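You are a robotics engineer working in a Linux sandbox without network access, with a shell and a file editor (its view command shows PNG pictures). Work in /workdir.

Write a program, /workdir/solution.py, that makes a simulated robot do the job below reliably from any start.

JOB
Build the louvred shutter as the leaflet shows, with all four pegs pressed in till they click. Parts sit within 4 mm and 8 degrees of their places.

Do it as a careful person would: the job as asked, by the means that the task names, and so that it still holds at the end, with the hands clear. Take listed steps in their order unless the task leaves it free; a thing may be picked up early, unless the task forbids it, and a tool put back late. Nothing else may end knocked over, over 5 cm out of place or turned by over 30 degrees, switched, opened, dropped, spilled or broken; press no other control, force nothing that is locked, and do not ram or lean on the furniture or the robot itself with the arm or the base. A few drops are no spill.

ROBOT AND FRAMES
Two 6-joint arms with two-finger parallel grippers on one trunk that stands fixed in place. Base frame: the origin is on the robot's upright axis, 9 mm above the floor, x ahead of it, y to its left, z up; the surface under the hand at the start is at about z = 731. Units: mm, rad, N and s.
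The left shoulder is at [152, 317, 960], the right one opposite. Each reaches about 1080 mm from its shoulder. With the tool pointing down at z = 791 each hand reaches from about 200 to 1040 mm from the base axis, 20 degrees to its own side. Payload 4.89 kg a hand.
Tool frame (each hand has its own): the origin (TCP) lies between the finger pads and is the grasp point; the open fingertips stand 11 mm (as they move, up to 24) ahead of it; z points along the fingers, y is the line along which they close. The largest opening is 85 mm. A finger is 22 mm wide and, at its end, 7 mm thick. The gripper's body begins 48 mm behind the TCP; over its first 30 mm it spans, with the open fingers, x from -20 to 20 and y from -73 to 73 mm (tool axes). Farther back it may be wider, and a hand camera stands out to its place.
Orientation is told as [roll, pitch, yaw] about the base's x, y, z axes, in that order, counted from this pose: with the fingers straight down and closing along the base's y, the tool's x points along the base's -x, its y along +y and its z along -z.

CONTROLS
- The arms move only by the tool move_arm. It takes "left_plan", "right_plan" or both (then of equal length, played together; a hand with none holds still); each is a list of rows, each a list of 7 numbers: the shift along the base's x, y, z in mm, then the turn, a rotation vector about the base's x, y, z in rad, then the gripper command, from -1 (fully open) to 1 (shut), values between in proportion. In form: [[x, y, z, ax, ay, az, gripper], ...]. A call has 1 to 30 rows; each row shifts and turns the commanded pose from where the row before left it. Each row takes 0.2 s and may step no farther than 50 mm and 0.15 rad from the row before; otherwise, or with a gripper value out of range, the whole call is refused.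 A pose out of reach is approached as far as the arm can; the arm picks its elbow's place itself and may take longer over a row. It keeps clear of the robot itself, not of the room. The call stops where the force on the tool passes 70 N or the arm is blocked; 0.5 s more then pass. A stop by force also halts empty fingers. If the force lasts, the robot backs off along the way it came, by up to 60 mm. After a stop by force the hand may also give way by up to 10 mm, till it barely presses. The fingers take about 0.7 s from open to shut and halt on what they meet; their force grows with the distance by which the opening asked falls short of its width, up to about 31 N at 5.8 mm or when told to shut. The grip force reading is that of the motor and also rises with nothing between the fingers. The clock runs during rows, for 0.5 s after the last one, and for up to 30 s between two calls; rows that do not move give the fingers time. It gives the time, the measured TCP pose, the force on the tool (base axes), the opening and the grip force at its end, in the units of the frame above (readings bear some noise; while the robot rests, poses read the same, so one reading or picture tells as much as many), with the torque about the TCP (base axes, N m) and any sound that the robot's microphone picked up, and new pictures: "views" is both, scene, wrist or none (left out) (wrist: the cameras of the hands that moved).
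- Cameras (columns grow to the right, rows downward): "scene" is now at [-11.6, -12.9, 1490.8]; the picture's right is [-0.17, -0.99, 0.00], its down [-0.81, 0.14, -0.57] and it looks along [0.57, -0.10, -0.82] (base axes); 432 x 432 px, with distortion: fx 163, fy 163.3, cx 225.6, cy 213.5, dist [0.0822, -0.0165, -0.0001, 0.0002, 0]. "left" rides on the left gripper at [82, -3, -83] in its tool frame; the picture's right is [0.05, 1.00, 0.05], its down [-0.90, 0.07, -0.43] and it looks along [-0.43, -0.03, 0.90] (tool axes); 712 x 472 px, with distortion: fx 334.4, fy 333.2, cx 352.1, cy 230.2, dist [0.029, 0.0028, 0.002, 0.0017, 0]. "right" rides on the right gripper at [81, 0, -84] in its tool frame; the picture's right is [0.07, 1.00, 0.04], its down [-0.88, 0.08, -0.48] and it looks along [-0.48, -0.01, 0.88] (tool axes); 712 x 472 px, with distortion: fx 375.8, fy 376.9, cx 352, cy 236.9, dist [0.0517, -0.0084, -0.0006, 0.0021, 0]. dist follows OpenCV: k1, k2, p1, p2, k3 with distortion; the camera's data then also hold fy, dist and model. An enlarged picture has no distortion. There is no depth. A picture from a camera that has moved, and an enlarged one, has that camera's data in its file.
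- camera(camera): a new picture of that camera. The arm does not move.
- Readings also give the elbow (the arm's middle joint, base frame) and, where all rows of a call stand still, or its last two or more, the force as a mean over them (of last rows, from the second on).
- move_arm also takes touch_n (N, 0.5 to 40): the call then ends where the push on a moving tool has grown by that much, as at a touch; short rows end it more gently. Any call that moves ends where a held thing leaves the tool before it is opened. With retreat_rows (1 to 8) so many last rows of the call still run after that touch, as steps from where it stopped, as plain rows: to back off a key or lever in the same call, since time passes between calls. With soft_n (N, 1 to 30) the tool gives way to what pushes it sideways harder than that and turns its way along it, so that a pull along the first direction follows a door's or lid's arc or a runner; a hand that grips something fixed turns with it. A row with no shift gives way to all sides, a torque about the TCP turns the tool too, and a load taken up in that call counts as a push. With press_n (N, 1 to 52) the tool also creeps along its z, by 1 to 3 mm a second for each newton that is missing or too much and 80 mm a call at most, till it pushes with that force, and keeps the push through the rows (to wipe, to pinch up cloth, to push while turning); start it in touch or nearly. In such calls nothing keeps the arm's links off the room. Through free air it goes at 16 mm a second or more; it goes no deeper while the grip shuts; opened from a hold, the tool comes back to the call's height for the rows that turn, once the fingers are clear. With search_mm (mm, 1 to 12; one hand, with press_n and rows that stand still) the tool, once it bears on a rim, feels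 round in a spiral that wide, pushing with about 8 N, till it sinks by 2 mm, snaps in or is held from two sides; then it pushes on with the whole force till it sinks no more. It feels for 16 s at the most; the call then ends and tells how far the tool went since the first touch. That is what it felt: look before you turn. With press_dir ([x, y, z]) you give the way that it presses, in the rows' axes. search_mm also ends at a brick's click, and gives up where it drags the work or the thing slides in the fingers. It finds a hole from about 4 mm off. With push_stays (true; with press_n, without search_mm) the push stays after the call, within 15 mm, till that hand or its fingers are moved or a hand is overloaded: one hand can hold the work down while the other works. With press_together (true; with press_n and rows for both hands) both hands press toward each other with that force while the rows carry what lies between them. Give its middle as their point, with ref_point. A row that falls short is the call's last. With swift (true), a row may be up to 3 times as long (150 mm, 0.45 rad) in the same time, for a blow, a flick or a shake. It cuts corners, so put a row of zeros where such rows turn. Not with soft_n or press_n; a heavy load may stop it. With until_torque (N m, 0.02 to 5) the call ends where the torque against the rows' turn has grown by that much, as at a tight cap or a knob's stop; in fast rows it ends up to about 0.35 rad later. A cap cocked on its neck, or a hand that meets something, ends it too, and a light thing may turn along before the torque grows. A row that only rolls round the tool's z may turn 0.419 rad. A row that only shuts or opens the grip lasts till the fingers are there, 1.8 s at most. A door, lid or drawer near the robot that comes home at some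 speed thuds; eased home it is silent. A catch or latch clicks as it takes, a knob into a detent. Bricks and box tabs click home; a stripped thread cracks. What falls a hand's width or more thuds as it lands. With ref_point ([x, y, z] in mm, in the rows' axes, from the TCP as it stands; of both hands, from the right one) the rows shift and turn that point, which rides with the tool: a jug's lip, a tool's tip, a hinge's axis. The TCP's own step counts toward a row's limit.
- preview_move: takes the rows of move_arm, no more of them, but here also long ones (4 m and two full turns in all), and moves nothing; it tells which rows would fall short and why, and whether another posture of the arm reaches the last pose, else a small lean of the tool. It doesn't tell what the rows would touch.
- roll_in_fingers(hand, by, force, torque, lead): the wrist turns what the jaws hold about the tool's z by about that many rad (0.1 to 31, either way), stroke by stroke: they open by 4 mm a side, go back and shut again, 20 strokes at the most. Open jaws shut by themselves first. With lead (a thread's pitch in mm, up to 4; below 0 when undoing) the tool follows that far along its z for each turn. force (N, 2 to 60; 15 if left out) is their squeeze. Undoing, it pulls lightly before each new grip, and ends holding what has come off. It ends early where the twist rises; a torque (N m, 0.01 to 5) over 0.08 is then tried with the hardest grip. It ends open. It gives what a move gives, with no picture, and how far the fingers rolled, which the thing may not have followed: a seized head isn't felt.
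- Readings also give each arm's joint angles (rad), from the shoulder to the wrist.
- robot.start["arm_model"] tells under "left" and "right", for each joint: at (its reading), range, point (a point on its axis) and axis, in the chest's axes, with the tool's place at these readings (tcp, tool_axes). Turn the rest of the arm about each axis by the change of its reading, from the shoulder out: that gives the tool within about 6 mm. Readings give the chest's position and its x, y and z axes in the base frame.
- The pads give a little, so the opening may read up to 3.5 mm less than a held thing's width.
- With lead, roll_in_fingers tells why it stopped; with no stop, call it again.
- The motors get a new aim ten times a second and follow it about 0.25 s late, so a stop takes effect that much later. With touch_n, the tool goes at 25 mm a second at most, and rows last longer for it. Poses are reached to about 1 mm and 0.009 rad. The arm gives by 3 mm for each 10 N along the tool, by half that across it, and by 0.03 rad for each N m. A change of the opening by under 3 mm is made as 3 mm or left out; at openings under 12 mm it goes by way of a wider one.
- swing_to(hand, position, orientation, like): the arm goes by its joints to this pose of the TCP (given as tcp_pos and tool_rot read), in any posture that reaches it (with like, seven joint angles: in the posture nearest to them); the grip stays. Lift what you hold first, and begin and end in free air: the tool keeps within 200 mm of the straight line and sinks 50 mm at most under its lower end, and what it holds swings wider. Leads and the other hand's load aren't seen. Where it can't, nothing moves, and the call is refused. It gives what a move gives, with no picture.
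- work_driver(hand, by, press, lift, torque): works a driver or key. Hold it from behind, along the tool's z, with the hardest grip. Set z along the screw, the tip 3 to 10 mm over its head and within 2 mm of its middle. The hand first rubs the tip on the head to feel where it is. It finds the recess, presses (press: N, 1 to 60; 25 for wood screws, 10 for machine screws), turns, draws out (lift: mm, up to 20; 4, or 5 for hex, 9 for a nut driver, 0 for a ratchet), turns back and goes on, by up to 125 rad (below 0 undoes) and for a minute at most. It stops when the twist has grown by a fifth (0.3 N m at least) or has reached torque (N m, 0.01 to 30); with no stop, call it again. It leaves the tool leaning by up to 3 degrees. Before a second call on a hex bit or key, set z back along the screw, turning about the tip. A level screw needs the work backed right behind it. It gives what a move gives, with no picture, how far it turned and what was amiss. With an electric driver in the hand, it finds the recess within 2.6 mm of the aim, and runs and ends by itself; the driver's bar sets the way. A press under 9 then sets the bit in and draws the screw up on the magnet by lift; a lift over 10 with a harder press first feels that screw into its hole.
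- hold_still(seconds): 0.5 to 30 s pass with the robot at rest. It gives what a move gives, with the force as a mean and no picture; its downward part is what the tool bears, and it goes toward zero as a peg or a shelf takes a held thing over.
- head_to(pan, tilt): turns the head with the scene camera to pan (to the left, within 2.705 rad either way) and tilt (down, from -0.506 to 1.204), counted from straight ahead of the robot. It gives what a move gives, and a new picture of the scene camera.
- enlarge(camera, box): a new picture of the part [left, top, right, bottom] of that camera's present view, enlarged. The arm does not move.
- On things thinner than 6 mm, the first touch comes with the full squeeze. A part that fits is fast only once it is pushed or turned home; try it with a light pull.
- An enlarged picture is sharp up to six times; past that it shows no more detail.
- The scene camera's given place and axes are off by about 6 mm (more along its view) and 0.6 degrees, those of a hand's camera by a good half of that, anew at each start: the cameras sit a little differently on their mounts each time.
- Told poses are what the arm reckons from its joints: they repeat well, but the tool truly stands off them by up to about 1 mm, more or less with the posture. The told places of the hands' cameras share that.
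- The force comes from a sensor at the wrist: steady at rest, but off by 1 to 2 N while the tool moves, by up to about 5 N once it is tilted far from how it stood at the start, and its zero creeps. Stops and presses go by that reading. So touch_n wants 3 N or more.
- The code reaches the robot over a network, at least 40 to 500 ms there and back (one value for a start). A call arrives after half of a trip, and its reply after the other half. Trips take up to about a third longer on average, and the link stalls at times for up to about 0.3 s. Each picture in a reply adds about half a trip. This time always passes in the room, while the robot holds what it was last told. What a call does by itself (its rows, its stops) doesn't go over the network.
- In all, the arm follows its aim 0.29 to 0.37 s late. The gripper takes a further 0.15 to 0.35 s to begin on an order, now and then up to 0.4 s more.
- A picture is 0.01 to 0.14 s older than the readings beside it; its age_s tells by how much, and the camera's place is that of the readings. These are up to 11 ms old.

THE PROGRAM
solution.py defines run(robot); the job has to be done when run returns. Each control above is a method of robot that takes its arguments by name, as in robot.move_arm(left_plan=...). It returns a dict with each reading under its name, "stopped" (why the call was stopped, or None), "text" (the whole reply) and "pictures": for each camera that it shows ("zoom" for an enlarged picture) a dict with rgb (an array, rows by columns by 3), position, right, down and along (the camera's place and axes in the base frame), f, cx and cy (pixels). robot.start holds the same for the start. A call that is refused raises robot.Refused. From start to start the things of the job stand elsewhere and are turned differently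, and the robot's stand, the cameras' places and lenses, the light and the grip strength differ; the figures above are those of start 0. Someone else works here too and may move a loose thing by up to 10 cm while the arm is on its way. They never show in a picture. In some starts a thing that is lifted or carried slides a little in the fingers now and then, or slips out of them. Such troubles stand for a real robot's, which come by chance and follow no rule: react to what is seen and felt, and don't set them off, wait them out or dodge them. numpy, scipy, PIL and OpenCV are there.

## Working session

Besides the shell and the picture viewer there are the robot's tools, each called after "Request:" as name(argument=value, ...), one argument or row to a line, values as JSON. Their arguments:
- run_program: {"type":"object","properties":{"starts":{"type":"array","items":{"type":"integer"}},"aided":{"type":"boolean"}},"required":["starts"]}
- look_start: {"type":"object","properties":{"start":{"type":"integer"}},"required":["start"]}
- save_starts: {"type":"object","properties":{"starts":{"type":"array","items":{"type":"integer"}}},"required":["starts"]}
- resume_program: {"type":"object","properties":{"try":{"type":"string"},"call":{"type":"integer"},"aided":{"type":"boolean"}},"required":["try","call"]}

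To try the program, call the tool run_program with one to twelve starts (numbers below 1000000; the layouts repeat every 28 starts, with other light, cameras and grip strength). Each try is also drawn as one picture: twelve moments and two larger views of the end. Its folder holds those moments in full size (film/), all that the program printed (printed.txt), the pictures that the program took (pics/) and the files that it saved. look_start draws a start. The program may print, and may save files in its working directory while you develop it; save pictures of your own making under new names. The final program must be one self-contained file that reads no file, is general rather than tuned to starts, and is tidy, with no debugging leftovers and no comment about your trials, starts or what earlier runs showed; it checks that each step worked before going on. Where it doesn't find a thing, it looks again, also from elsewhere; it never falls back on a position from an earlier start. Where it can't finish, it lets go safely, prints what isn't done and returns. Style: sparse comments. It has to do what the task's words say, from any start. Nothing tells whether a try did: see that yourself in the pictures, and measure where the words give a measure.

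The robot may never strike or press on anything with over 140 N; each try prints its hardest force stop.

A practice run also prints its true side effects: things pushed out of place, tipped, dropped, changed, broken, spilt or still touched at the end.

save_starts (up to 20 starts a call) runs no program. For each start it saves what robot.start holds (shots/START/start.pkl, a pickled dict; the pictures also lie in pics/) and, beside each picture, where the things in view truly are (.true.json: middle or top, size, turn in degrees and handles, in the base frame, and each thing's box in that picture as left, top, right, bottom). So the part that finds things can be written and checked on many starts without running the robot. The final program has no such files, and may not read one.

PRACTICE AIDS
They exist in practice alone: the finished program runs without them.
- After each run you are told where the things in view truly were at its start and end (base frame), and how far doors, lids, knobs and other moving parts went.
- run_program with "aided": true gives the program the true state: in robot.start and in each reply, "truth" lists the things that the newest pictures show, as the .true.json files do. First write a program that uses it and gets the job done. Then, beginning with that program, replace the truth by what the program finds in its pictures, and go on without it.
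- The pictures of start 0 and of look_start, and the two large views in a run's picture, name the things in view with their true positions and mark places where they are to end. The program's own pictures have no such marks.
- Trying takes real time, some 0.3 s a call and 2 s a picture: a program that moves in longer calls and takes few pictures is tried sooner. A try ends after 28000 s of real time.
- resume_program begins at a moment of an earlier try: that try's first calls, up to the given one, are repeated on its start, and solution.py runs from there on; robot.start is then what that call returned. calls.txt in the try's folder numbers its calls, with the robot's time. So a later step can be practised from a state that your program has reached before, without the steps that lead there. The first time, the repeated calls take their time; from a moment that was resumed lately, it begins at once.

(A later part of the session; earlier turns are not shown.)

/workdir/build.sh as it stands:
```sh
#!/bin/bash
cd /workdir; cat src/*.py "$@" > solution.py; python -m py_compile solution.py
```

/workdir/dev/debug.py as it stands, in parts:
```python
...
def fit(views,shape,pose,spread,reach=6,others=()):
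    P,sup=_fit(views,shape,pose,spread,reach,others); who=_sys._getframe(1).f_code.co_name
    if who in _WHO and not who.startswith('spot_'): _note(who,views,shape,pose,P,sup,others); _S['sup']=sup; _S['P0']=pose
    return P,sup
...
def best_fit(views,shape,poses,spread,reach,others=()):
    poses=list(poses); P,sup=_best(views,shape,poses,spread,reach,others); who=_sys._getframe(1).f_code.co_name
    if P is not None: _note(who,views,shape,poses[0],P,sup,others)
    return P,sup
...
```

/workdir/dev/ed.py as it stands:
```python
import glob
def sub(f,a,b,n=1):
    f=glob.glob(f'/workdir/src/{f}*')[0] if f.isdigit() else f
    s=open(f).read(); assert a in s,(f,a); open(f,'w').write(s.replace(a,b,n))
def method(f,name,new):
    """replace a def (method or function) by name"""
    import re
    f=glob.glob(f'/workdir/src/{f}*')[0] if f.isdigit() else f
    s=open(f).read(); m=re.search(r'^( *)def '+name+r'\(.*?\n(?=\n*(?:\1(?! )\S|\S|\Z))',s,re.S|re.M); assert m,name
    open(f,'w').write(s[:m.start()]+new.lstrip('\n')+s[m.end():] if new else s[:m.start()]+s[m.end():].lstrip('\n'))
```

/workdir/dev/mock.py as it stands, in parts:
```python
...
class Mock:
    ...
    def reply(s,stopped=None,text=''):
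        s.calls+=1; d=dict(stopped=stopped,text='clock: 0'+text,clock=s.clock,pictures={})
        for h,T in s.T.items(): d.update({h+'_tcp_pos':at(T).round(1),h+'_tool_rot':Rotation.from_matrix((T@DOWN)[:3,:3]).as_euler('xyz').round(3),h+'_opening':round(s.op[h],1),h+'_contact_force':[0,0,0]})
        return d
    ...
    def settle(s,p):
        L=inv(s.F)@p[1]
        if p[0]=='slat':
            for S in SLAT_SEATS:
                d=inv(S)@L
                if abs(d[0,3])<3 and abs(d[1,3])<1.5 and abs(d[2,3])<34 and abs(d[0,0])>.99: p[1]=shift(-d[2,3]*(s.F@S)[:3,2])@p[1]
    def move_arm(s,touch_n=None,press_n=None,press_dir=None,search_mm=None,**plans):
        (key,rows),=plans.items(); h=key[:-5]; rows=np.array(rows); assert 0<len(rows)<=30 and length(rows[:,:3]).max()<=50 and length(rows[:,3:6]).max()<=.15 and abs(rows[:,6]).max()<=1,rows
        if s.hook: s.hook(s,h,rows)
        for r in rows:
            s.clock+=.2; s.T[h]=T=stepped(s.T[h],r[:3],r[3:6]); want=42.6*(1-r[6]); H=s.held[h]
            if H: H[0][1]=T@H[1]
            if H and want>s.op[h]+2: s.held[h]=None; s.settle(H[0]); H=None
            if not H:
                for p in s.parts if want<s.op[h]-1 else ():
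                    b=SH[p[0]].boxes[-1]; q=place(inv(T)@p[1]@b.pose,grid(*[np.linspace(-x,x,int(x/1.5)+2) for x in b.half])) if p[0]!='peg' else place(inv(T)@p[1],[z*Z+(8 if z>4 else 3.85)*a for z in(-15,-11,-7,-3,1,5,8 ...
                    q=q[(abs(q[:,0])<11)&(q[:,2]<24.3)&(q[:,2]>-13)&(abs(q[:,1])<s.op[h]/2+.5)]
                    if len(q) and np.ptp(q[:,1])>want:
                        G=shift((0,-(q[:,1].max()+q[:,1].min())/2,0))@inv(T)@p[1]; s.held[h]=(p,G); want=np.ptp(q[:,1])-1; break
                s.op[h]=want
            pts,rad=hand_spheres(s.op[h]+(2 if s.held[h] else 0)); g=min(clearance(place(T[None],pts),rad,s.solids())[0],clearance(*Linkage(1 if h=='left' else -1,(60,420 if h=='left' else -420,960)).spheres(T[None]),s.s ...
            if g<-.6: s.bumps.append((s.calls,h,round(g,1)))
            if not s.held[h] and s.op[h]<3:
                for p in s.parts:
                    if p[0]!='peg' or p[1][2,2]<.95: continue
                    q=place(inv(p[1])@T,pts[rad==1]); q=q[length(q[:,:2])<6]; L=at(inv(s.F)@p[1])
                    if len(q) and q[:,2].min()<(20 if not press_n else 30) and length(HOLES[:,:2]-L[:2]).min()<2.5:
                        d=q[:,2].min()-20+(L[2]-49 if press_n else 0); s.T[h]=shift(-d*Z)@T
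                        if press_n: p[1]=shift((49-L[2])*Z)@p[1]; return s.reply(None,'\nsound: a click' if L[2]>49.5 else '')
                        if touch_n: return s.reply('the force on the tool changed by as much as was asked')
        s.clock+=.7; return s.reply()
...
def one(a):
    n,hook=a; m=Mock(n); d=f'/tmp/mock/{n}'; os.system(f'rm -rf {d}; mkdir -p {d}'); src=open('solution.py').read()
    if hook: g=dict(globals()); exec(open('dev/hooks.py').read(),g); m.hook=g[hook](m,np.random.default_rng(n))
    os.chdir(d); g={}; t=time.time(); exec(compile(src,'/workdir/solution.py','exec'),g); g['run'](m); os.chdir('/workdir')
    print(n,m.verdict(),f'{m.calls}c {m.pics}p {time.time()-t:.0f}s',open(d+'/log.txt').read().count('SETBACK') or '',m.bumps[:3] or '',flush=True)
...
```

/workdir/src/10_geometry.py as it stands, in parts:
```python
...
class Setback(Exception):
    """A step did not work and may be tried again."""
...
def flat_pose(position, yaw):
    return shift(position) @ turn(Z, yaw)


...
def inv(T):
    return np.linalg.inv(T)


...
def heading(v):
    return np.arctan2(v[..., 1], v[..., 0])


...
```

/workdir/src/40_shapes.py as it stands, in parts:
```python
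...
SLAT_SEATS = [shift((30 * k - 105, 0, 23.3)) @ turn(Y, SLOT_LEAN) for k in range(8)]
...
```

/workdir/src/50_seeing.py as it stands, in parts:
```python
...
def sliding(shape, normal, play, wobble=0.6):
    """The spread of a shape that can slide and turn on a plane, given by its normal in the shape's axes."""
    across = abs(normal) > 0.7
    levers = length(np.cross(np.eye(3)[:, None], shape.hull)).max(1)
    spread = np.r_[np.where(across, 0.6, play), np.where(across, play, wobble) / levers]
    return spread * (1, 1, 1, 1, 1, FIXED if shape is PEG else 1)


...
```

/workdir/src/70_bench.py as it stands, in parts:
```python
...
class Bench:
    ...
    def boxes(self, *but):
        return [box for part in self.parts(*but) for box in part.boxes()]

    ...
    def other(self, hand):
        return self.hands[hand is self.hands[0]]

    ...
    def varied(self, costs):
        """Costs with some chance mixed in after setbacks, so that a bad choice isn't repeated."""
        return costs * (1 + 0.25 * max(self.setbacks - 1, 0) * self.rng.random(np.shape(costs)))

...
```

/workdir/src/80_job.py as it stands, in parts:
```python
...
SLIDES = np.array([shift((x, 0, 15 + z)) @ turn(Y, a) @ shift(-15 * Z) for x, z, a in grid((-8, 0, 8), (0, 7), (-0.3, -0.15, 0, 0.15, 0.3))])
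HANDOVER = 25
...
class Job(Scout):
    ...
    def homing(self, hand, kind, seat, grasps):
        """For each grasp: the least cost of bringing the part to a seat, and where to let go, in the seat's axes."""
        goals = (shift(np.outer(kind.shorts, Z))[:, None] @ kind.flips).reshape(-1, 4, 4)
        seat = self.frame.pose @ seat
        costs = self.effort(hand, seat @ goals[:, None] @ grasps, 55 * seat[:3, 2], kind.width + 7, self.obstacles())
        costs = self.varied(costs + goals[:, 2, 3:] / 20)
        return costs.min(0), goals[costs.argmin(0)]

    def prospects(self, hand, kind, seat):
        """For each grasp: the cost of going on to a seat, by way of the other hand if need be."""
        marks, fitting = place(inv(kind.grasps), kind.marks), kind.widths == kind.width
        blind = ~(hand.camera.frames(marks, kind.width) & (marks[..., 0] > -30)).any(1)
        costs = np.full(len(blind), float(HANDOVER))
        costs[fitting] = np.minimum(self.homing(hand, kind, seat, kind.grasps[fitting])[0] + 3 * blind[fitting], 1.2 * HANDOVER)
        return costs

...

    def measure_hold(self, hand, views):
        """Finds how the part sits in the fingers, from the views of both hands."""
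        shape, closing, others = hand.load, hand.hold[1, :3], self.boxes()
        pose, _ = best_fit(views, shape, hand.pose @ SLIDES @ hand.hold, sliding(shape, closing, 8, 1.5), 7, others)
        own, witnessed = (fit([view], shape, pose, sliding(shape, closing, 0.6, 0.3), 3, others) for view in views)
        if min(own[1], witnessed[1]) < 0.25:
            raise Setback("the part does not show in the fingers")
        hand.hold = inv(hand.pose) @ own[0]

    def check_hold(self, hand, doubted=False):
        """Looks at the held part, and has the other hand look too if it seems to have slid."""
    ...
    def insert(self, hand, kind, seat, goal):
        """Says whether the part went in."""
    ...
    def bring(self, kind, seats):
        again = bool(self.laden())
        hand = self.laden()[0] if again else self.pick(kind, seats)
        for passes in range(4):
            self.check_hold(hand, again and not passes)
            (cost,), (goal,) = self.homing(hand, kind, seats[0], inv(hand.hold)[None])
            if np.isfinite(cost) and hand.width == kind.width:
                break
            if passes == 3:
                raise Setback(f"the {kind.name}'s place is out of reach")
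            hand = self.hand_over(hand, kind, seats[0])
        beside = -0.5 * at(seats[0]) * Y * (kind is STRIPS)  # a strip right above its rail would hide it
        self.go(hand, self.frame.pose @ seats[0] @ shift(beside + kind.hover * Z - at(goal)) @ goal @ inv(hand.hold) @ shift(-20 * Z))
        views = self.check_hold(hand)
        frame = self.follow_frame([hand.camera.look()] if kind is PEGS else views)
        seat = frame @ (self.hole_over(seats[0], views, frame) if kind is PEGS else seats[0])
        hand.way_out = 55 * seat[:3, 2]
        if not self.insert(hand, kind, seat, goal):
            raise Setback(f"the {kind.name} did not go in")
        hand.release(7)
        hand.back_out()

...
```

```bash
cd /workdir && python - <<'E'
import sys; sys.path.insert(0,'dev')
from ed import *
sub('dev/mock.py',"        if p[0]=='slat':\n            for S in SLAT_SEATS:","        if p[0]=='strip' and abs(L[2,3]-48)<4 and abs(L[2,2])>.95: p[1]=flat_pose([*p[1][:2,3],s.tz+48],heading(p[1][:3,0]))\n        if p[0]=='slat':\n            for S in SLAT_SEATS:")
method('80','measure_hold','''
    def measure_hold(self, hand, views):
        """Finds how the part sits in the fingers, from the views of this hand and the other."""
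        shape, closing, others = hand.load, hand.hold[1, :3], self.boxes()
        pose, support = best_fit(views, shape, hand.pose @ SLIDES @ hand.hold, sliding(shape, closing, 8, 1.5), 7, others)
        if support < 0.3:
            raise Setback("the part does not show in the fingers")
        hand.hold = inv(hand.pose) @ fit(views[:1], shape, pose, sliding(shape, closing, 0.6, 0.3), 3, others)[0]
''')
sub('80',"costs = self.varied(costs + goals[:, 2, 3:] / 20)","costs = self.varied(costs + 1.5 * goals[:, 2, 3:] / kind.shorts.max())")
sub('80',"        costs = np.full(len(blind), float(HANDOVER))\n        costs[fitting] = np.minimum(self.homing(hand, kind, seat, kind.grasps[fitting])[0] + 3 * blind[fitting], 1.2 * HANDOVER)\n        return costs","        costs = np.full(len(blind), float(HANDOVER))\n        costs[fitting] = np.minimum(self.homing(hand, kind, seat, kind.grasps[fitting])[0], 1.3 * HANDOVER)\n        return costs + 3 * blind")
sub('80','''            self.check_hold(hand, again and not passes)
            (cost,), (goal,) = self.homing(hand, kind, seats[0], inv(hand.hold)[None])
            if np.isfinite(cost) and hand.width == kind.width:
                break
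''','''            if hand.width == kind.width:
                self.check_hold(hand, again and not passes)
                (cost,), (goal,) = self.homing(hand, kind, seats[0], inv(hand.hold)[None])
                if np.isfinite(cost):
                    break
''')
E
./build.sh dev/debug.py; export OMP_NUM_THREADS=1 OPENBLAS_NUM_THREADS=1; timeout 500 python dev/mock.py 23 0; for n in 0 23; do grep -n -m1 -B7 -A5 SETBACK /tmp/mock/$n/log.txt | cut -c1-190; echo; done
```

```text
23 (8, 2, 4) 247c 115p 67s  [(152, 'right', np.float64(-0.7))]
0 (8, 2, 4) 257c 117p 74s  
```

```bash
cd /workdir; export OMP_NUM_THREADS=1 OPENBLAS_NUM_THREADS=1; sed -i "s/src=open('solution.py').read()/src=SRC/; s/^SH=dict/SRC=open('solution.py').read()\nSH=dict/; s/s.bumps.append((s.calls,h,round(g,1)))/s.bumps.append((s.calls+s.pics,h,round(float(g),1)))/; s/if g<-.6:/if g<-1.2:/" dev/mock.py; (nohup python dev/mock.py 1 2 3 4 5 6 7 8 9 10 11 13 14 15 16 17 18 19 20 21 22 24 25 27 > /tmp/mockall.txt 2>&1 &)
```

```text
(no output)
```

Request:
run_program(
  starts=[0,23,2,5],
  aided=true,
)

```text
start 0: the program ran to its end; ended at 398 s after 170 calls; force stops 0; side effects: none; picture: runs/014_start0/film.png
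truly, at the start (base frame, mm): white shutter frame middle [745.0, -117.0, 754.0], turned -104.0 degrees; teal slat middle [861.0, 320.0, 761.0], turned 83.0 degrees; teal slat middle [856.0, 284.0, 761.0], turned 83.0 degrees; teal slat middle [852.0, 249.0, 761.0], turned 83.0 degrees; teal slat middle [847.0, 213.0, 761.0], turned 83.0 degrees; teal slat middle [843.0, 177.0, 761.0], turned 83.0 degrees; teal slat middle [838.0, 141.0, 761.0], turned 83.0 degrees; teal slat middle [833.0, 106.0, 761.0], turned 83.0 degrees; teal slat middle [829.0, 70.0, 761.0], turned 83.0 degrees; white cover strip middle [719.0, -363.0, 755.0], turned 162.0 degrees; white cover strip middle [726.0, -441.0, 755.0], turned 168.0 degrees; wooden peg middle [664.0, -493.0, 762.0], turned -67.0 degrees; wooden peg middle [720.0, -513.0, 762.0], turned 133.0 degrees; wooden peg middle [537.0, -420.0, 739.0], turned 125.0 degrees; peg board middle [710.0, -451.0, 749.0], turned -109.0 degrees
truly, at the end (base frame, mm): white shutter frame middle [742.0, -126.0, 754.0], turned -104.0 degrees; teal slat middle [861.0, 320.0, 761.0], turned 83.0 degrees; teal slat middle [856.0, 284.0, 761.0], turned 83.0 degrees; teal slat middle [742.0, -100.0, 751.0], turned 152.0 degrees; teal slat middle [847.0, 213.0, 761.0], turned 83.0 degrees; teal slat middle [843.0, 177.0, 761.0], turned 83.0 degrees; teal slat middle [838.0, 141.0, 761.0], turned 83.0 degrees; teal slat middle [833.0, 106.0, 761.0], turned 83.0 degrees; teal slat middle [829.0, 70.0, 761.0], turned 83.0 degrees; white cover strip middle [719.0, -363.0, 755.0], turned 162.0 degrees; white cover strip middle [726.0, -441.0, 755.0], turned 168.0 degrees; folded red t-shirt middle [879.0, 600.0, 762.0], turned -100.0 degrees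; folded red t-shirt middle [888.0, 590.0, 741.0], turned -103.0 degrees; peg board middle [710.0, -451.0, 749.0], turned -109.0 degrees
Not done: 8 of 8 slats, 2 of 2 strips, 4 of 4 pegs (no free way for the arm).

start 23: the program ran to its end; ended at 1474 s after 631 calls; force stops 0; side effects: none; picture: runs/014_start23/film.png
truly, at the start (base frame, mm): white shutter frame middle [805.0, -105.0, 760.0], turned -92.0 degrees; teal slat middle [821.0, 341.0, 767.0], turned 91.0 degrees; teal slat middle [822.0, 305.0, 767.0], turned 91.0 degrees; teal slat middle [822.0, 269.0, 767.0], turned 91.0 degrees; teal slat middle [823.0, 233.0, 767.0], turned 91.0 degrees; teal slat middle [824.0, 197.0, 767.0], turned 91.0 degrees; teal slat middle [825.0, 161.0, 767.0], turned 91.0 degrees; teal slat middle [826.0, 125.0, 767.0], turned 91.0 degrees; teal slat middle [826.0, 89.0, 767.0], turned 91.0 degrees; white cover strip middle [830.0, -337.0, 753.0], turned -7.0 degrees; white cover strip middle [798.0, -420.0, 761.0], turned -20.0 degrees; wooden peg middle [621.0, -257.0, 745.0], turned -18.0 degrees; peg board middle [787.0, -436.0, 755.0], turned -97.0 degrees; slat board middle [824.0, 215.0, 749.0], turned -89.0 degrees
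truly, at the end (base frame, mm): white shutter frame middle [804.0, -106.0, 760.0], turned -92.0 degrees; teal slat middle [807.0, 0.0, 759.0], turned 88.0 degrees; teal slat middle [806.0, -30.0, 759.0], turned 88.0 degrees; teal slat middle [805.0, -60.0, 759.0], turned 88.0 degrees; teal slat middle [804.0, -90.0, 759.0], turned 88.0 degrees; teal slat middle [800.0, -210.0, 759.0], turned 88.0 degrees; teal slat middle [803.0, -120.0, 759.0], turned 88.0 degrees; teal slat middle [802.0, -180.0, 759.0], turned 88.0 degrees; teal slat middle [803.0, -150.0, 759.0], turned 88.0 degrees; white cover strip middle [898.0, -108.0, 785.0], turned -92.0 degrees; white cover strip middle [708.0, -103.0, 785.0], turned 88.0 degrees; wooden peg middle [894.0, -532.0, 755.0], turned 136.0 degrees; wooden peg middle [750.0, -486.0, 768.0], turned -97.0 degrees; wooden peg middle [799.0, -516.0, 766.0], turned 177.0 degrees; folded red t-shirt middle [785.0, 621.0, 768.0], turned -91.0 degrees; folded red t-shirt middle [795.0, 613.0, 747.0], turned -93.0 degrees
Not done: 0 of 8 slats, 1 of 2 strips, 4 of 4 pegs (no strip can be gripped).

start 2: the program ran to its end; ended at 1153 s after 482 calls; force stops 0; side effects: none; picture: runs/014_start2/film.png
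truly, at the start (base frame, mm): white shutter frame middle [844.0, -66.0, 768.0], turned -99.0 degrees; teal slat middle [694.0, -328.0, 775.0], turned 166.0 degrees; teal slat middle [729.0, -337.0, 775.0], turned 166.0 degrees; teal slat middle [764.0, -346.0, 775.0], turned 166.0 degrees; teal slat middle [799.0, -355.0, 775.0], turned 166.0 degrees; teal slat middle [834.0, -364.0, 775.0], turned 166.0 degrees; teal slat middle [868.0, -373.0, 775.0], turned 166.0 degrees; teal slat middle [903.0, -382.0, 775.0], turned 166.0 degrees; teal slat middle [938.0, -391.0, 775.0], turned 166.0 degrees; white cover strip middle [1001.0, 226.0, 769.0], turned 72.0 degrees; white cover strip middle [930.0, 269.0, 769.0], turned 74.0 degrees; wooden peg middle [837.0, 319.0, 763.0], turned 153.0 degrees; wooden peg middle [878.0, 316.0, 776.0], turned 144.0 degrees; wooden peg middle [861.0, 259.0, 776.0], turned 30.0 degrees
truly, at the end (base frame, mm): white shutter frame middle [844.0, -66.0, 768.0], turned -99.0 degrees; teal slat middle [846.0, -51.0, 767.0], turned 81.0 degrees; teal slat middle [850.0, -21.0, 767.0], turned -99.0 degrees; teal slat middle [841.0, -80.0, 767.0], turned -99.0 degrees; teal slat middle [856.0, 9.0, 767.0], turned -99.0 degrees; teal slat middle [837.0, -110.0, 767.0], turned -99.0 degrees; teal slat middle [833.0, -140.0, 767.0], turned 81.0 degrees; teal slat middle [860.0, 38.0, 767.0], turned 81.0 degrees; teal slat middle [827.0, -169.0, 767.0], turned -99.0 degrees; white cover strip middle [939.0, -80.0, 793.0], turned -99.0 degrees; white cover strip middle [749.0, -51.0, 793.0], turned -99.0 degrees; wooden peg middle [924.0, -179.0, 794.0], turned 131.0 degrees; wooden peg middle [764.0, 47.0, 794.0], turned 61.0 degrees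; wooden peg middle [954.0, 18.0, 794.0], turned 3.0 degrees; folded red t-shirt middle [911.0, 701.0, 776.0], turned -95.0 degrees; folded red t-shirt middle [921.0, 693.0, 755.0], turned -98.0 degrees

start 5: the program ran to its end; ended at 1179 s after 485 calls; force stops 0; side effects: none; picture: runs/014_start5/film.png
truly, at the start (base frame, mm): white shutter frame middle [794.0, -71.0, 763.0], turned -86.0 degrees; teal slat middle [781.0, 405.0, 770.0], turned 81.0 degrees; teal slat middle [775.0, 369.0, 770.0], turned 81.0 degrees; teal slat middle [769.0, 334.0, 770.0], turned 81.0 degrees; teal slat middle [763.0, 298.0, 770.0], turned 81.0 degrees; teal slat middle [758.0, 263.0, 770.0], turned 81.0 degrees; teal slat middle [752.0, 227.0, 770.0], turned 81.0 degrees; teal slat middle [746.0, 192.0, 770.0], turned 81.0 degrees; teal slat middle [740.0, 156.0, 770.0], turned 81.0 degrees; white cover strip middle [709.0, -273.0, 764.0], turned 166.0 degrees; white cover strip middle [750.0, -363.0, 764.0], turned 179.0 degrees; wooden peg middle [631.0, -438.0, 758.0], turned -56.0 degrees; wooden peg middle [732.0, -410.0, 771.0], turned -72.0 degrees; wooden peg middle [800.0, -481.0, 748.0], turned 121.0 degrees; peg board middle [759.0, -354.0, 758.0], turned -87.0 degrees; slat board middle [761.0, 280.0, 752.0], turned -99.0 degrees
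truly, at the end (base frame, mm): white shutter frame middle [795.0, -71.0, 763.0], turned -86.0 degrees; teal slat middle [794.0, -56.0, 762.0], turned 94.0 degrees; teal slat middle [792.0, -26.0, 762.0], turned 94.0 degrees; teal slat middle [787.0, 34.0, 762.0], turned 94.0 degrees; teal slat middle [789.0, 4.0, 762.0], turned 94.0 degrees; teal slat middle [803.0, -175.0, 762.0], turned 94.0 degrees; teal slat middle [795.0, -86.0, 762.0], turned 94.0 degrees; teal slat middle [800.0, -145.0, 762.0], turned 94.0 degrees; teal slat middle [799.0, -115.0, 762.0], turned -86.0 degrees; white cover strip middle [709.0, -273.0, 764.0], turned 166.0 degrees; white cover strip middle [750.0, -363.0, 764.0], turned 179.0 degrees; wooden peg middle [631.0, -438.0, 758.0], turned -56.0 degrees; wooden peg middle [732.0, -410.0, 771.0], turned -72.0 degrees; wooden peg middle [792.0, -407.0, 771.0], turned 126.0 degrees; wooden peg middle [800.0, -481.0, 748.0], turned 121.0 degrees; folded red t-shirt middle [741.0, 688.0, 771.0], turned -89.0 degrees
Not done: 0 of 8 slats, 2 of 2 strips, 4 of 4 pegs (the fingers met something).
```

```bash
cd /workdir; cat /tmp/mockall.txt; grep -c SETBACK runs/014_start2/log.txt; grep SETBACK runs/014_start2/log.txt; sed -n '/DONE slat 8/,/DONE peg 2/p' runs/014_start2/log.txt | cut -c1-230; grep -A2 -B2 PRESS runs/014_start2/log.txt | tail -12 | cut -c1-250
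```

```text
2 (8, 2, 4) 268c 124p 90s  
Not done: 0 of 8 slats, 0 of 2 strips, 1 of 4 pegs (no peg can be gripped).
1 (8, 2, 3) 304c 163p 136s 10 
3 (8, 2, 4) 265c 121p 108s  
4 (8, 2, 4) 265c 119p 75s 1 
5 (8, 2, 4) 258c 116p 73s  
7 (8, 2, 4) 277c 142p 106s 1 
Not done: 0 of 8 slats, 0 of 2 strips, 1 of 4 pegs (no peg can be gripped).
6 (8, 2, 3) 300c 203p 172s 10 
Not done: 0 of 8 slats, 0 of 2 strips, 1 of 4 pegs (no peg can be gripped).
9 (8, 2, 3) 285c 163p 118s 10 
Not done: 0 of 8 slats, 0 of 2 strips, 1 of 4 pegs (no peg can be gripped).
8 (8, 2, 3) 307c 185p 142s 13 
10 (8, 2, 4) 261c 122p 84s  
11 (8, 2, 4) 259c 117p 86s  
Not done: 1 of 8 slats, 2 of 2 strips, 4 of 4 pegs (the slat's place is out of reach).
13 (7, 0, 0) 395c 155p 120s 10 [(544, 'left', -2.3), (544, 'left', -4.8), (544, 'left', -5.4)]
Not done: 0 of 8 slats, 1 of 2 strips, 4 of 4 pegs (no strip can be gripped).
14 (8, 1, 0) 225c 159p 102s 10 [(258, 'left', -2.0)]
Not done: 2 of 8 slats, 2 of 2 strips, 4 of 4 pegs (no slat can be gripped).
15 (6, 0, 0) 152c 119p 97s 10 
Not done: 1 of 8 slats, 2 of 2 strips, 4 of 4 pegs (no slat can be gripped).
16 (7, 0, 0) 162c 124p 101s 10 
17 (8, 2, 4) 262c 121p 89s  
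Not done: 2 of 8 slats, 2 of 2 strips, 4 of 4 pegs (the slat's place is out of reach).
18 (6, 0, 0) 413c 158p 124s 10 [(565, 'left', -3.0), (565, 'left', -6.9), (565, 'left', -10.8)]
19 (8, 2, 4) 257c 119p 81s  
21 (8, 2, 4) 259c 121p 95s  
Not done: 1 of 8 slats, 2 of 2 strips, 4 of 4 pegs (the slat's place is out of reach).
20 (7, 0, 0) 401c 155p 152s 10 [(550, 'left', -2.2), (550, 'left', -6.0), (550, 'left', -9.6)]
22 (8, 2, 4) 261c 117p 97s  
24 (8, 2, 4) 268c 119p 98s  
27 (8, 2, 4) 255c 119p 93s  
Not done: 0 of 8 slats, 1 of 2 strips, 4 of 4 pegs (no strip can be gripped).
25 (8, 1, 0) 267c 206p 179s 10 
2
[135 315s r401] SETBACK bring the slat did not go in
[321 748s r997] SETBACK play a part slipped from the fingers
[225 517s r698] fill DONE slat 8
[234 539s r723]   fit find_strips STRIP 0.95 d [ 0.1 -0.3  0.7] r[-1.2  0.1 -0.1] true [-0.2  0.6 -0. ]
[238 546s r731]   fit find_strips STRIP 0.93 d [-0.5  0.   1.2] r[ 0.5  0.1 -0.2] true [-0.  -0.5 -0.4]
[238 546s r731] find STRIP missing 0 [1002  226  769] [930 269 769]
[238 546s r732] plan_pick left [929.5 269.2 769.4] grasp 78 [15.   0.  21.6] w40 tilt 0 cam [-0.3 -1.   0. ]
[241 557s r742]   fit pick STRIP 0.98 d [-0.2  0.1  0. ] r[-0.1 -0.1 -0. ] true [ 0.3  0.4 -0.4]
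[243 562s r746] feel left [ 0.4 -0.2  0.4] F[ 0.4 -0.3  0.2]
[244 565s r750] jaws left 0 -> 40.0 at [925.2 255.1 790.9] tilt 0 cam [-0.3 -1.   0. ]
[246 567s r755]   fit check_hold STRIP 0.90 d [-0.3  0.2 -0.6] r[ 0.  -0.1 -0. ] true [ 0.7 -0.3 -0.3]
[249 577s r769]   fit check_hold STRIP 0.93 d [ 0.1 -0.2  0.3] r[ 0.2 -0.   0. ] true [ 0.5  0.4 -0.3]
[249 577s r769]   fit follow_frame WORK 0.75 d [0.3 0.2 0.4] r[ 0.  -0.  -0.1] 
[251 582s r775] feel left [ 0.5 -0.1  0.2] F[ 0.3 -0.3  1.1] load [  2.9 -94.5  52.6]
[252 583s r779] feel left [-0.2 -0.2  0.3] F[-0.3 -0.2  0. ] load [ -1.4 -93.8  52.6]
[253 585s r784] feel left [-0.3  0.9 -0.4] F[-0.4  0.8  2.3] load [  0.5 -93.5  48.9]
[254 586s r789] feel left [-0.5 -0.6 -0.2] F[-0.1 -0.6  3.6] load [ -0.6 -95.5  48.6]
[255 588s r793] jaws left 47 -> 47.2 at [751.4 -36.7 813.8] tilt 0 cam [0.1 1.  0. ]
[258 592s r798]   fit follow_frame WORK 0.50 d [-0.1  0.5 -0.6] r[0.  0.1 0.1] 
[258 592s r798]   fit sitting STRIP 0.84 d [-0.7  0.1  0.9] r[-0.3 -0.   0.1] true [ 0.2 -0.3  0.2]
[258 592s r798] fill DONE strip 1
[258 592s r798] plan_pick left [1001.6  226.   769. ] grasp 251 [31.2 -2.4 22.8] w40 tilt 22 cam [-0.2 -0.9 -0.3]
[260 600s r805]   fit pick STRIP 0.97 d [-0.2  0.   0. ] r[-0.2 -0.1 -0. ] true [ 0.4 -0.6 -0. ]
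[262 605s r809] feel left [-0.7 -0.2  0.9] F[0.6 0.  0.3]
[263 608s r812] jaws left 0 -> 40.8 at [990.2 197.5 791.1] tilt 22 cam [-0.2 -0.9 -0.3]
[265 610s r817]   fit check_hold STRIP 0.85 d [-0.2 -0.8 -0.2] r[-0.3  0.1  0.4] true [-0.4 -0.1  0.1]
[265 610s r818] plan_handover [ 650.  -250.   874.5] r[11.1  4.3 96.6] (np.int64(3), np.int64(130))
[270 627s r844]   fit measure_hold STRIP 0.93 d [-11.3  -1.3  -7.8] r[ 0.1 17.1 -2.2] true [-0.   0.2  0.4]
[270 627s r844]   fit measure_hold STRIP 0.94 d [-0.1 -0.1  0.1] r[-0.  0. -0.] true [0.1 0.2 0.3]
[272 634s r851] feel left [ 0.1 -0.3  0.7] F[ 1.6 -1.3  0.5]
[273 637s r855] jaws right 0 -> 40.0 at [ 658.6 -291.3  894.3] tilt 36 cam [ 0.  -0.8 -0.6]
[274 638s r857] jaws left 50 -> 49.6 at [ 652.7 -220.1  898.6] tilt 23 cam [-0.2  0.9 -0.3]
[276 640s r861]   fit check_hold STRIP 0.80 d [ 0.1 -0.1 -0.4] r[-0.1  0.   0. ] true [0.  0.2 0.7]
[279 651s r874]   fit check_hold STRIP 0.55 d [0.4 0.1 0.1] r[ 0.2 -0.  -0.1] true [-0.7 -0.1  0.6]
[279 651s r875]   fit follow_frame WORK 0.81 d [-0.8 -0.1 -0.6] r[ 0.   0.  -0.1] 
[281 655s r881] feel left [-0.2  0.4 -0.5] F[ 1.5 -1.3  0.8] load [-2.6 94.1 52.3]
[282 657s r886] feel left [ 0.   0.  -0.6] F[ 1.4 -1.4  0.3] load [ 1.3 93.8 52.4]
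[283 658s r891]   ! right stopped in row 2 (right hand): touch  F [1.6, -1.8, 1.2] op 40.0
[283 658s r891] feel left [ 0.1  0.9 -1.4] F[ 1.6 -1.8  1.2] load [ 1.2 94.  49.2]
[284 660s r896] feel left [ 0.4  0.5 -1.2] F[ 1.4 -1.4  2.9] load [ 0.5 95.5 48.9]
[285 661s r900] jaws right 47 -> 47.2 at [ 932.5 -120.3  815.6] tilt 30 cam [-0.1 -0.9 -0.5]
[288 668s r907]   fit follow_frame WORK 0.59 d [ 0.6 -0.  -0.2] r[0.1 0.  0.1] 
[288 668s r907]   fit sitting STRIP 0.91 d [-0.3 -0.4  0.3] r[-0.1  0.   0. ] true [-0.5 -0.6  0.2]
[288 668s r907] fill DONE strip 2
[295 689s r927]   fit confirm_peg PEG 0.98 d [ -0.8   0.6 -21.9] r[ 0.6  0.6 -0. ] true [ 0.6 -0.4  0.6]
[299 696s r935]   fit confirm_peg PEG 0.89 d [21.4  0.7 -0.7] r[-0.   2.8 -0. ] true [-0.1 -0.3  0.3]
[303 704s r943]   fit confirm_peg PEG 0.97 d [ -0.4   0.4 -21.7] r[0.5 0.  0. ] true [0.6 0.1 0.5]
[312 724s r969]   fit confirm_peg PEG 0.92 d [22.1  0.1  0.5] r[-0.  0. -0.] true [ 0.1 -0.4  0.3]
[312 724s r969] find PEG missing 0 [877 316 775] [837 320 763] [860 259 776] [ 765 -447  763]
[312 724s r973] plan_pick left [860.4 258.9 775.5] grasp 10 [ 0.   0.  31.3] w16 tilt 0 cam [-0.3 -1.   0. ]
[315 735s r983]   fit pick PEG 0.95 d [ 0.2  0.4 -0.1] r[0.  0.3 0. ] true [-0.5  0.2  0.6]
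[317 740s r987] feel left [ 0.5 -0.2  0.4] F[-0.1 -0.4  0.3]
[318 742s r989] jaws left 0 -> 15.6 at [860.1 258.6 806.4] tilt 0 cam [-0.3 -1.  -0. ]
[320 745s r993]   fit check_hold PEG 0.97 d [-0.4 -0.4  0.4] r[-0.2 -0.6 -0. ] true [0.2 0.  1.3]
[321 748s r997]   ! left stopped in row 13 (left hand): the held thing left the tool; the commanded pose is now the measured one  F [-0.1, 0.1, 0.2] op 0.0
[321 748s r997] SETBACK play a part slipped from the fingers
[323 752s r1003]   fit follow_frame WORK 0.75 d [ 0.1 -0.4  0.2] r[-0. -0. -0.] 
[325 756s r1007]   fit follow_frame WORK 0.75 d [-0.4  0.2 -0.5] r[-0.1  0.   0.1] 
[327 760s r1010]   fit sitting PEG 0.21 d [1.1 0.8 4.5] r[-0.8  0.7 -0. ] true [-88.9  48.4 -45. ]
[333 772s r1024]   fit confirm_peg PEG 0.93 d [ -1.3   1.1 -20.8] r[ 0.9  0.7 -0. ] true [ 0.5 -0.2 -0.5]
[337 780s r1032]   fit confirm_peg PEG 0.88 d [21.7  0.5 -0.7] r[ 0.2  2.1 -0. ] true [-0.1 -0.4  0.2]
[341 788s r1040]   fit confirm_peg PEG 0.82 d [23.4  0.4  0.6] r[-0.1 -2.2 -0. ] true [ 0.2 -0.2  0.8]
[352 812s r1071]   fit confirm_peg PEG 0.90 d [22.3 -0.2 -0.5] r[ 0.1  1.4 -0. ] true [-0.1 -0.5  0.1]
[352 812s r1071] find PEG missing 0 [877 316 776] [837 320 763] [824 127 753] [ 765 -447  763]
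[352 812s r1074] plan_pick left [877.5 316.2 776.5] grasp 10 [ 0.   0.  31.3] w16 tilt 0 cam [-0.3 -1.   0. ]
[355 822s r1082]   fit pick PEG 0.90 d [ 0.2  0.3 -0.2] r[-0.1  0.9 -0. ] true [-0.1  0.2 -0.3]
[357 827s r1086] feel left [-0.2 -0.6  1.4] F[0.1 0.  0.3]
[358 829s r1088] jaws left 0 -> 16.1 at [877.9 316.1 806.3] tilt 1 cam [-0.3 -1.  -0. ]
[360 831s r1092]   fit check_hold PEG 0.98 d [-0.5 -0.1  0.1] r[ 0.1 -0.9 -0. ] true [ 0.4 -0.2  0.1]
[362 837s r1100]   fit check_hold PEG 0.93 d [-0.2 -0.2 -0.1] r[ 0.1 -0.1 -0. ] true [ 0.4  0.6 -0.1]
[363 837s r1101]   fit follow_frame WORK 0.85 d [-0.2 -0.   0.1] r[-0.  0. -0.] 
[363 837s r1101]   fit hole_over STRIP 0.87 d [ 0.4  0.2 -0. ] r[ 0.2 -0.  -0. ] true [ 0.4 -0.3 -0.6]
[365 842s r1115]   ! left stopped in row 7 (left hand): touch  F [1.1, -0.7, -4.3] op 16.1
[365 842s r1115] feel left [-0.7 -0.3 -6.8] F[ 1.1 -0.7 -4.3] load [-100.5  -95.2   62.8]
[366 844s r1122] jaws left 23 -> 22.8 at [764.   47.1 838.4] tilt 1 cam [-1.   0.1 -0. ]
[369 850s r1129]   fit follow_frame WORK 0.68 d [ 0.   0.4 -0. ] r[-0.1  0.1 -0.1] 
[371 854s r1133]   fit sitting PEG 0.98 d [-0.7  1.1 12.6] r[-0.3 -0.4  0. ] true [ 0.7 -1.4  1.7]
[373 860s r1140]   ! left stopped in row 8 (left hand): touch  F [-0.1, -0.4, 0.2] op 0.0
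[373 860s r1140] feel left [ -0.4   0.  -16.7] F[-0.1 -0.4  0.2]
[374 864s r1158]   ! left  ['heard: snap'] F [-11.4, 6.3, 52.3] op 0.0
[374 864s r1158] play PRESS [766.3  47.2 836.9] F[-11.4   6.3  52.3] op 0.0 {'stopped': None, 'heard': 'snap'}
[376 868s r1177]   ! left stopped in row 1 (left hand): touch  F [-0.2, 0.0, 3.3] op 0.0
[376 868s r1177] feel left [-2.3  0.6 -3.7] F[-0.2  0.   3.3]
[377 870s r1182] fill DONE peg 1
[377 870s r1185] plan_pick left [824.3 127.5 753.2] grasp 68 [ 19.7   0.  -12. ] w8 tilt 1 cam [-0.9  0.3  0. ]
[379 874s r1190]   fit pick PEG 0.70 d [-0.   0.1  0.5] r[-0.6  0.5  0. ] true [-0.2  0.1  0.3]
[381 879s r1196] feel left [ 0.4 -0.6 -0.3] F[0.4 0.  0.8]
[382 881s r1198] jaws left 0 -> 7.6 at [813.3 131.8 773.6] tilt 0 cam [-0.9  0.3  0. ]
[383 883s r1204] plan_handover [780.  250.  874.5] r[ 65.1 -23.4  92.4] (np.int64(17), np.int64(16))
[387 895s r1223]   fit measure_hold PEG 0.89 d [-0.4  1.6 -9.3] r[-15.8  -4.    0. ] true [-0.6 -0.2 -0.6]
[387 895s r1223]   fit measure_hold PEG 0.00 d [-0.  0.  0.] r[0. 0. 0.] true [-0.6 -0.2 -0.6]
[389 902s r1231] feel left [ 1.2  0.  -1. ] F[ 2.4 -2.6 -0.1]
[390 904s r1233] jaws right 0 -> 16.1 at [788.8 222.7 895.2] tilt 48 cam [-1.   0.2  0.2]
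[391 906s r1236] jaws left 18 -> 18.4 at [774.3 270.7 885. ] tilt 34 cam [-0.5  0.7 -0.5]
[393 908s r1240]   fit check_hold PEG 0.97 d [-0.3 -0.4 -0.9] r[ 0.4 -0.5  0. ] true [ 0.2 -0.3  0.8]
[396 917s r1253]   fit check_hold PEG 0.93 d [-0.4  0.6  0. ] r[ 0.3 -0.3  0. ] true [ 0.7 -0.6  0.5]
[397 917s r1254]   fit follow_frame WORK 0.81 d [0.7 0.2 0.2] r[-0.  -0.   0.1] 
[397 917s r1254]   fit hole_over STRIP 0.81 d [-0.1  0.   0.1] r[ 0.1  0.  -0. ] true [-0.6 -0.1 -0.1]
[399 922s r1269]   ! right stopped in row 7 (right hand): touch  F [0.7, -1.3, 1.2] op 16.1
[399 922s r1269] feel left [-0.5  0.8 -8.7] F[ 0.7 -1.3  1.2] load [-99.6  96.3  64.3]
[400 924s r1275] jaws right 23 -> 22.3 at [946.   13.9 844.1] tilt 31 cam [-0.8 -0.3 -0.5]
[403 932s r1284]   fit follow_frame WORK 0.69 d [-0.4 -0.4  0. ] r[-0.   0.  -0.1] 
[405 936s r1288]   fit sitting PEG 0.92 d [ 0.7  0.4 14.7] r[ 0.1  1.1 -0. ] true [-0.7 -0.4  1.8]
[407 945s r1299]   ! right stopped in row 8 (right hand): touch  F [1.1, -1.5, 1.0] op 0.0
[407 945s r1299] feel left [ -0.   -0.6 -18.6] F[ 1.1 -1.5  1. ]
[408 949s r1319]   ! right  ['heard: snap'] F [-8.6, -3.8, 52.0] op 0.0
[408 949s r1319] play PRESS [951.2  16.9 838.5] F[-8.6 -3.8 52. ] op 0.0 {'stopped': None, 'heard': 'snap'}
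[410 953s r1340]   ! right stopped in row 2 (right hand): touch  F [0.8, -0.8, 3.4] op 0.0
[410 953s r1340] feel left [-1.7 -1.2 -3.9] F[ 0.8 -0.8  3.4]
[411 954s r1346] fill DONE peg 2
--
[440 1044s r1479] feel left [ -0.8  -0.5 -12.1] F[-0.5  0.7  1.1]
[441 1048s r1497]   ! right  ['heard: snap'] F [-13.3, -4.4, 52.9] op 0.0
[441 1048s r1497] play PRESS [ 735.4 -150.8  836.7] F[-13.3  -4.4  52.9] op 0.0 {'stopped': None, 'heard': 'snap'}
[443 1051s r1516]   ! right stopped in row 1 (right hand): touch  F [-0.6, 0.4, 2.6] op 0.0
[443 1051s r1516] feel left [-0.4 -0.5 -3.4] F[-0.6  0.4  2.6]
--
[477 1138s r1649] feel left [ -0.5  -0.1 -12.1] F[-0.3 -0.4  1.4]
[478 1142s r1667]   ! right  ['heard: snap'] F [-8.1, -3.4, 51.7] op 0.0
[478 1142s r1667] play PRESS [ 932.1 -178.9  838.1] F[-8.1 -3.4 51.7] op 0.0 {'stopped': None, 'heard': 'snap'}
[480 1146s r1684]   ! right stopped in row 1 (right hand): touch  F [0.4, -0.3, 3.3] op 0.0
[480 1146s r1684] feel left [-2.5  0.2 -3.4] F[ 0.4 -0.3  3.3]
```

```bash
cd /workdir
for n in 0 23 5; do echo == $n; grep -E "SETBACK|heard|DONE" runs/014_start$n/log.txt | cut -c1-130 | head -24; done; sed -n '1,32p' runs/014_start0/log.txt | cut -c1-200
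```

```text
== 0
[56 110s r129] SETBACK bring the slat did not go in
[70 146s r180] SETBACK bring the slat did not go in
[84 180s r229] SETBACK bring the slat did not go in
[98 214s r276] SETBACK bring the slat did not go in
[115 255s r341] SETBACK bring the part does not show in the fingers
[130 298s r403] SETBACK bring the slat did not go in
[144 332s r455] SETBACK bring the slat did not go in
[158 366s r507] SETBACK bring the slat did not go in
[162 373s r520] SETBACK travel no free way for the arm
[165 376s r526] SETBACK travel no free way for the arm
== 23
[61 133s r153] fill DONE slat 1
[80 173s r201] fill DONE slat 2
[99 215s r252] fill DONE slat 3
[121 269s r336] fill DONE slat 4
[144 328s r425] fill DONE slat 5
[166 379s r496] fill DONE slat 6
[185 416s r545] fill DONE slat 7
[229 530s r716] fill DONE slat 8
[260 592s r803] fill DONE strip 1
[266 608s r821] SETBACK grip the grip missed
[298 672s r913] SETBACK fill the strip does not sit in its place
[364 827s r1093] SETBACK plan_pick no strip was found
[429 991s r1285] SETBACK plan_pick no strip was found
[433 1004s r1298] SETBACK fill the frame is not where it was
[466 1076s r1386] SETBACK plan_pick no strip can be gripped
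[531 1237s r1570] SETBACK plan_pick no strip was found
[564 1310s r1654] SETBACK plan_pick no strip can be gripped
[597 1390s r1739] SETBACK plan_pick no strip can be gripped
[630 1463s r1820] SETBACK plan_pick no strip can be gripped
== 5
[58 144s r165] SETBACK bring the slat did not go in
[77 187s r224] fill DONE slat 1
[102 262s r326] fill DONE slat 2
[124 320s r410] fill DONE slat 3
[148 388s r503] fill DONE slat 4
[172 452s r600] fill DONE slat 5
[188 495s r667] SETBACK bring the slat did not go in
[202 531s r736] SETBACK bring the slat did not go in
[227 602s r870] fill DONE slat 6
[249 655s r959] fill DONE slat 7
[268 695s r1017] fill DONE slat 8
[285 732s r1057] SETBACK grip the fingers met something
[307 777s r1107] SETBACK grip the fingers met something
[329 824s r1159] SETBACK grip the fingers met something
[351 872s r1215] SETBACK grip the fingers met something
[373 919s r1270] SETBACK grip the fingers met something
[395 969s r1325] SETBACK grip the fingers met something
[417 1017s r1379] SETBACK grip the fingers met something
[439 1068s r1432] SETBACK grip the fingers met something
[461 1120s r1488] SETBACK grip the fingers met something
[483 1174s r1547] SETBACK grip the fingers met something
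[36 68s r72] survey [ 744.5 -117.7  730.1] r[  -0.     0.  -104.3] loose ['ST', 'ST'] ['LEAFLET', 'TRAY']
[42 79s r87] find SLAT missing 0 [837 141 760] [846 213 760] [856 285 760] [860 321 760] [833 105 760] [828  69 760] [851 249 760] [842 177 760]
[42 79s r91] plan_pick left [851.1 248.9 760.1] grasp 90 [ 0.  -0.7 23.8] w6 tilt 10 cam [-1.   0.1 -0.2]
[44 90s r99]   fit pick SLAT 0.72 d [-0.1  1.2  0.3] r[ 0.1  0.  -0.1] true [-0.1 -0.3  0.6]
[46 95s r102] feel left [-0.6  0.5  0.5] F[0.2 0.2 0. ]
[47 96s r104] jaws left 0 -> 6.1 at [852.1 248.2 783.7] tilt 10 cam [-1.   0.1 -0.2]
[49 98s r108]   fit check_hold SLAT 0.79 d [-0.9 -0.4  0. ] r[-0.   1.5 -0.3] true [0.3 0.2 1. ]
[51 103s r115]   fit check_hold SLAT 0.83 d [-0.2 -0.2  0.1] r[0.2 0.3 0.1] true [0.8 0.  0.4]
[51 103s r115]   fit follow_frame WORK 0.86 d [-0.2  0.5  1. ] r[-0.  0.  0.] 
[53 106s r119] feel left [-0.2 -0.5 -0.1] F[ 1.   1.8 -0.8] load [-80.    3.   60.9]
[54 107s r121] feel left [-0.5 -0.4  0.2] F[ 1.5  2.3 -1.6] load [-80.1  -0.8  60.6]
[55 109s r126]   ! left stopped in row 5 (left hand): touch  F [0.6, 3.4, -1.5] op 6.1
[55 109s r126] feel left [ 0.2  0.3 -1.4] F[ 0.6  3.4 -1.5] load [-83.2  -0.2  56.5]
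[56 110s r129]   ! left stopped in row 3 (left hand): touch  F [1.3, 3.0, -1.7] op 6.1
[56 110s r129] feel left [  5.4  20.  -30.4] F[ 1.3  3.  -1.7] load [-83.5   0.1  56. ]
[56 110s r129] SETBACK bring the slat did not go in
[59 118s r140]   fit follow_frame WORK 0.75 d [ 1.  -0.5  1.2] r[-0.   0.   0.1] 
[60 118s r141]   fit check_hold SLAT 0.79 d [0.1 0.6 0.2] r[-0.1 -0.4  0.1] true [0.9 1.2 0.2]
[62 125s r151]   fit measure_hold SLAT 0.83 d [-0.  -9.3  2.2] r[-17.6  -0.5  -0.3] true [1.  0.8 0.3]
[62 125s r151]   fit measure_hold SLAT 0.81 d [-0.  -0.2  0. ] r[-0.   0.1  0. ] true [1.  1.  0.3]
[65 138s r166]   fit check_hold SLAT 0.83 d [-0.1 -0.5  0.1] r[ 0.3  0.5 -0.2] true [1.2 0.3 0.4]
[65 138s r166]   fit follow_frame WORK 0.85 d [-0.2  0.6  1.1] r[-0.   0.  -0.1] 
[67 141s r169] feel left [-0.2 -0.2 -0.6] F[ 0.8  2.2 -1. ] load [-79.7   3.1  61.5]
[68 142s r172] feel left [-0.9 -0.4  0.6] F[ 2.9  3.3 -0.2] load [-80.1  -0.4  60.4]
[69 144s r176] feel left [ 0.9 -0.2 -0.9] F[3.1 4.  1.7] load [-83.5  -1.4  56.2]
[70 146s r180]   ! left stopped in row 4 (left hand): touch  F [0.5, 3.3, -1.5] op 6.1
[70 146s r180] feel left [  5.2  14.6 -23.4] F[ 0.5  3.3 -1.5] load [-88.7  -1.4  49.1]
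[70 146s r180] SETBACK bring the slat did not go in
[73 152s r191]   fit follow_frame WORK 0.75 d [ 1.7 -1.1  1.3] r[-0.   0.   0.2] 
[74 152s r192]   fit check_hold SLAT 0.78 d [ 0.2 -0.2  0.2] r[-0.  -0.4  0.1] true [1.  1.2 0.3]
[76 160s r201]   fit measure_hold SLAT 0.84 d [  0.2 -10.2   2. ] r[-17.3  -0.5  -0.3] true [0.9 0.8 0.7]
[76 160s r201]   fit measure_hold SLAT 0.78 d [-0.  -0.2  0. ] r[-0.   0.1  0. ] true [1.  1.1 0.7]
```

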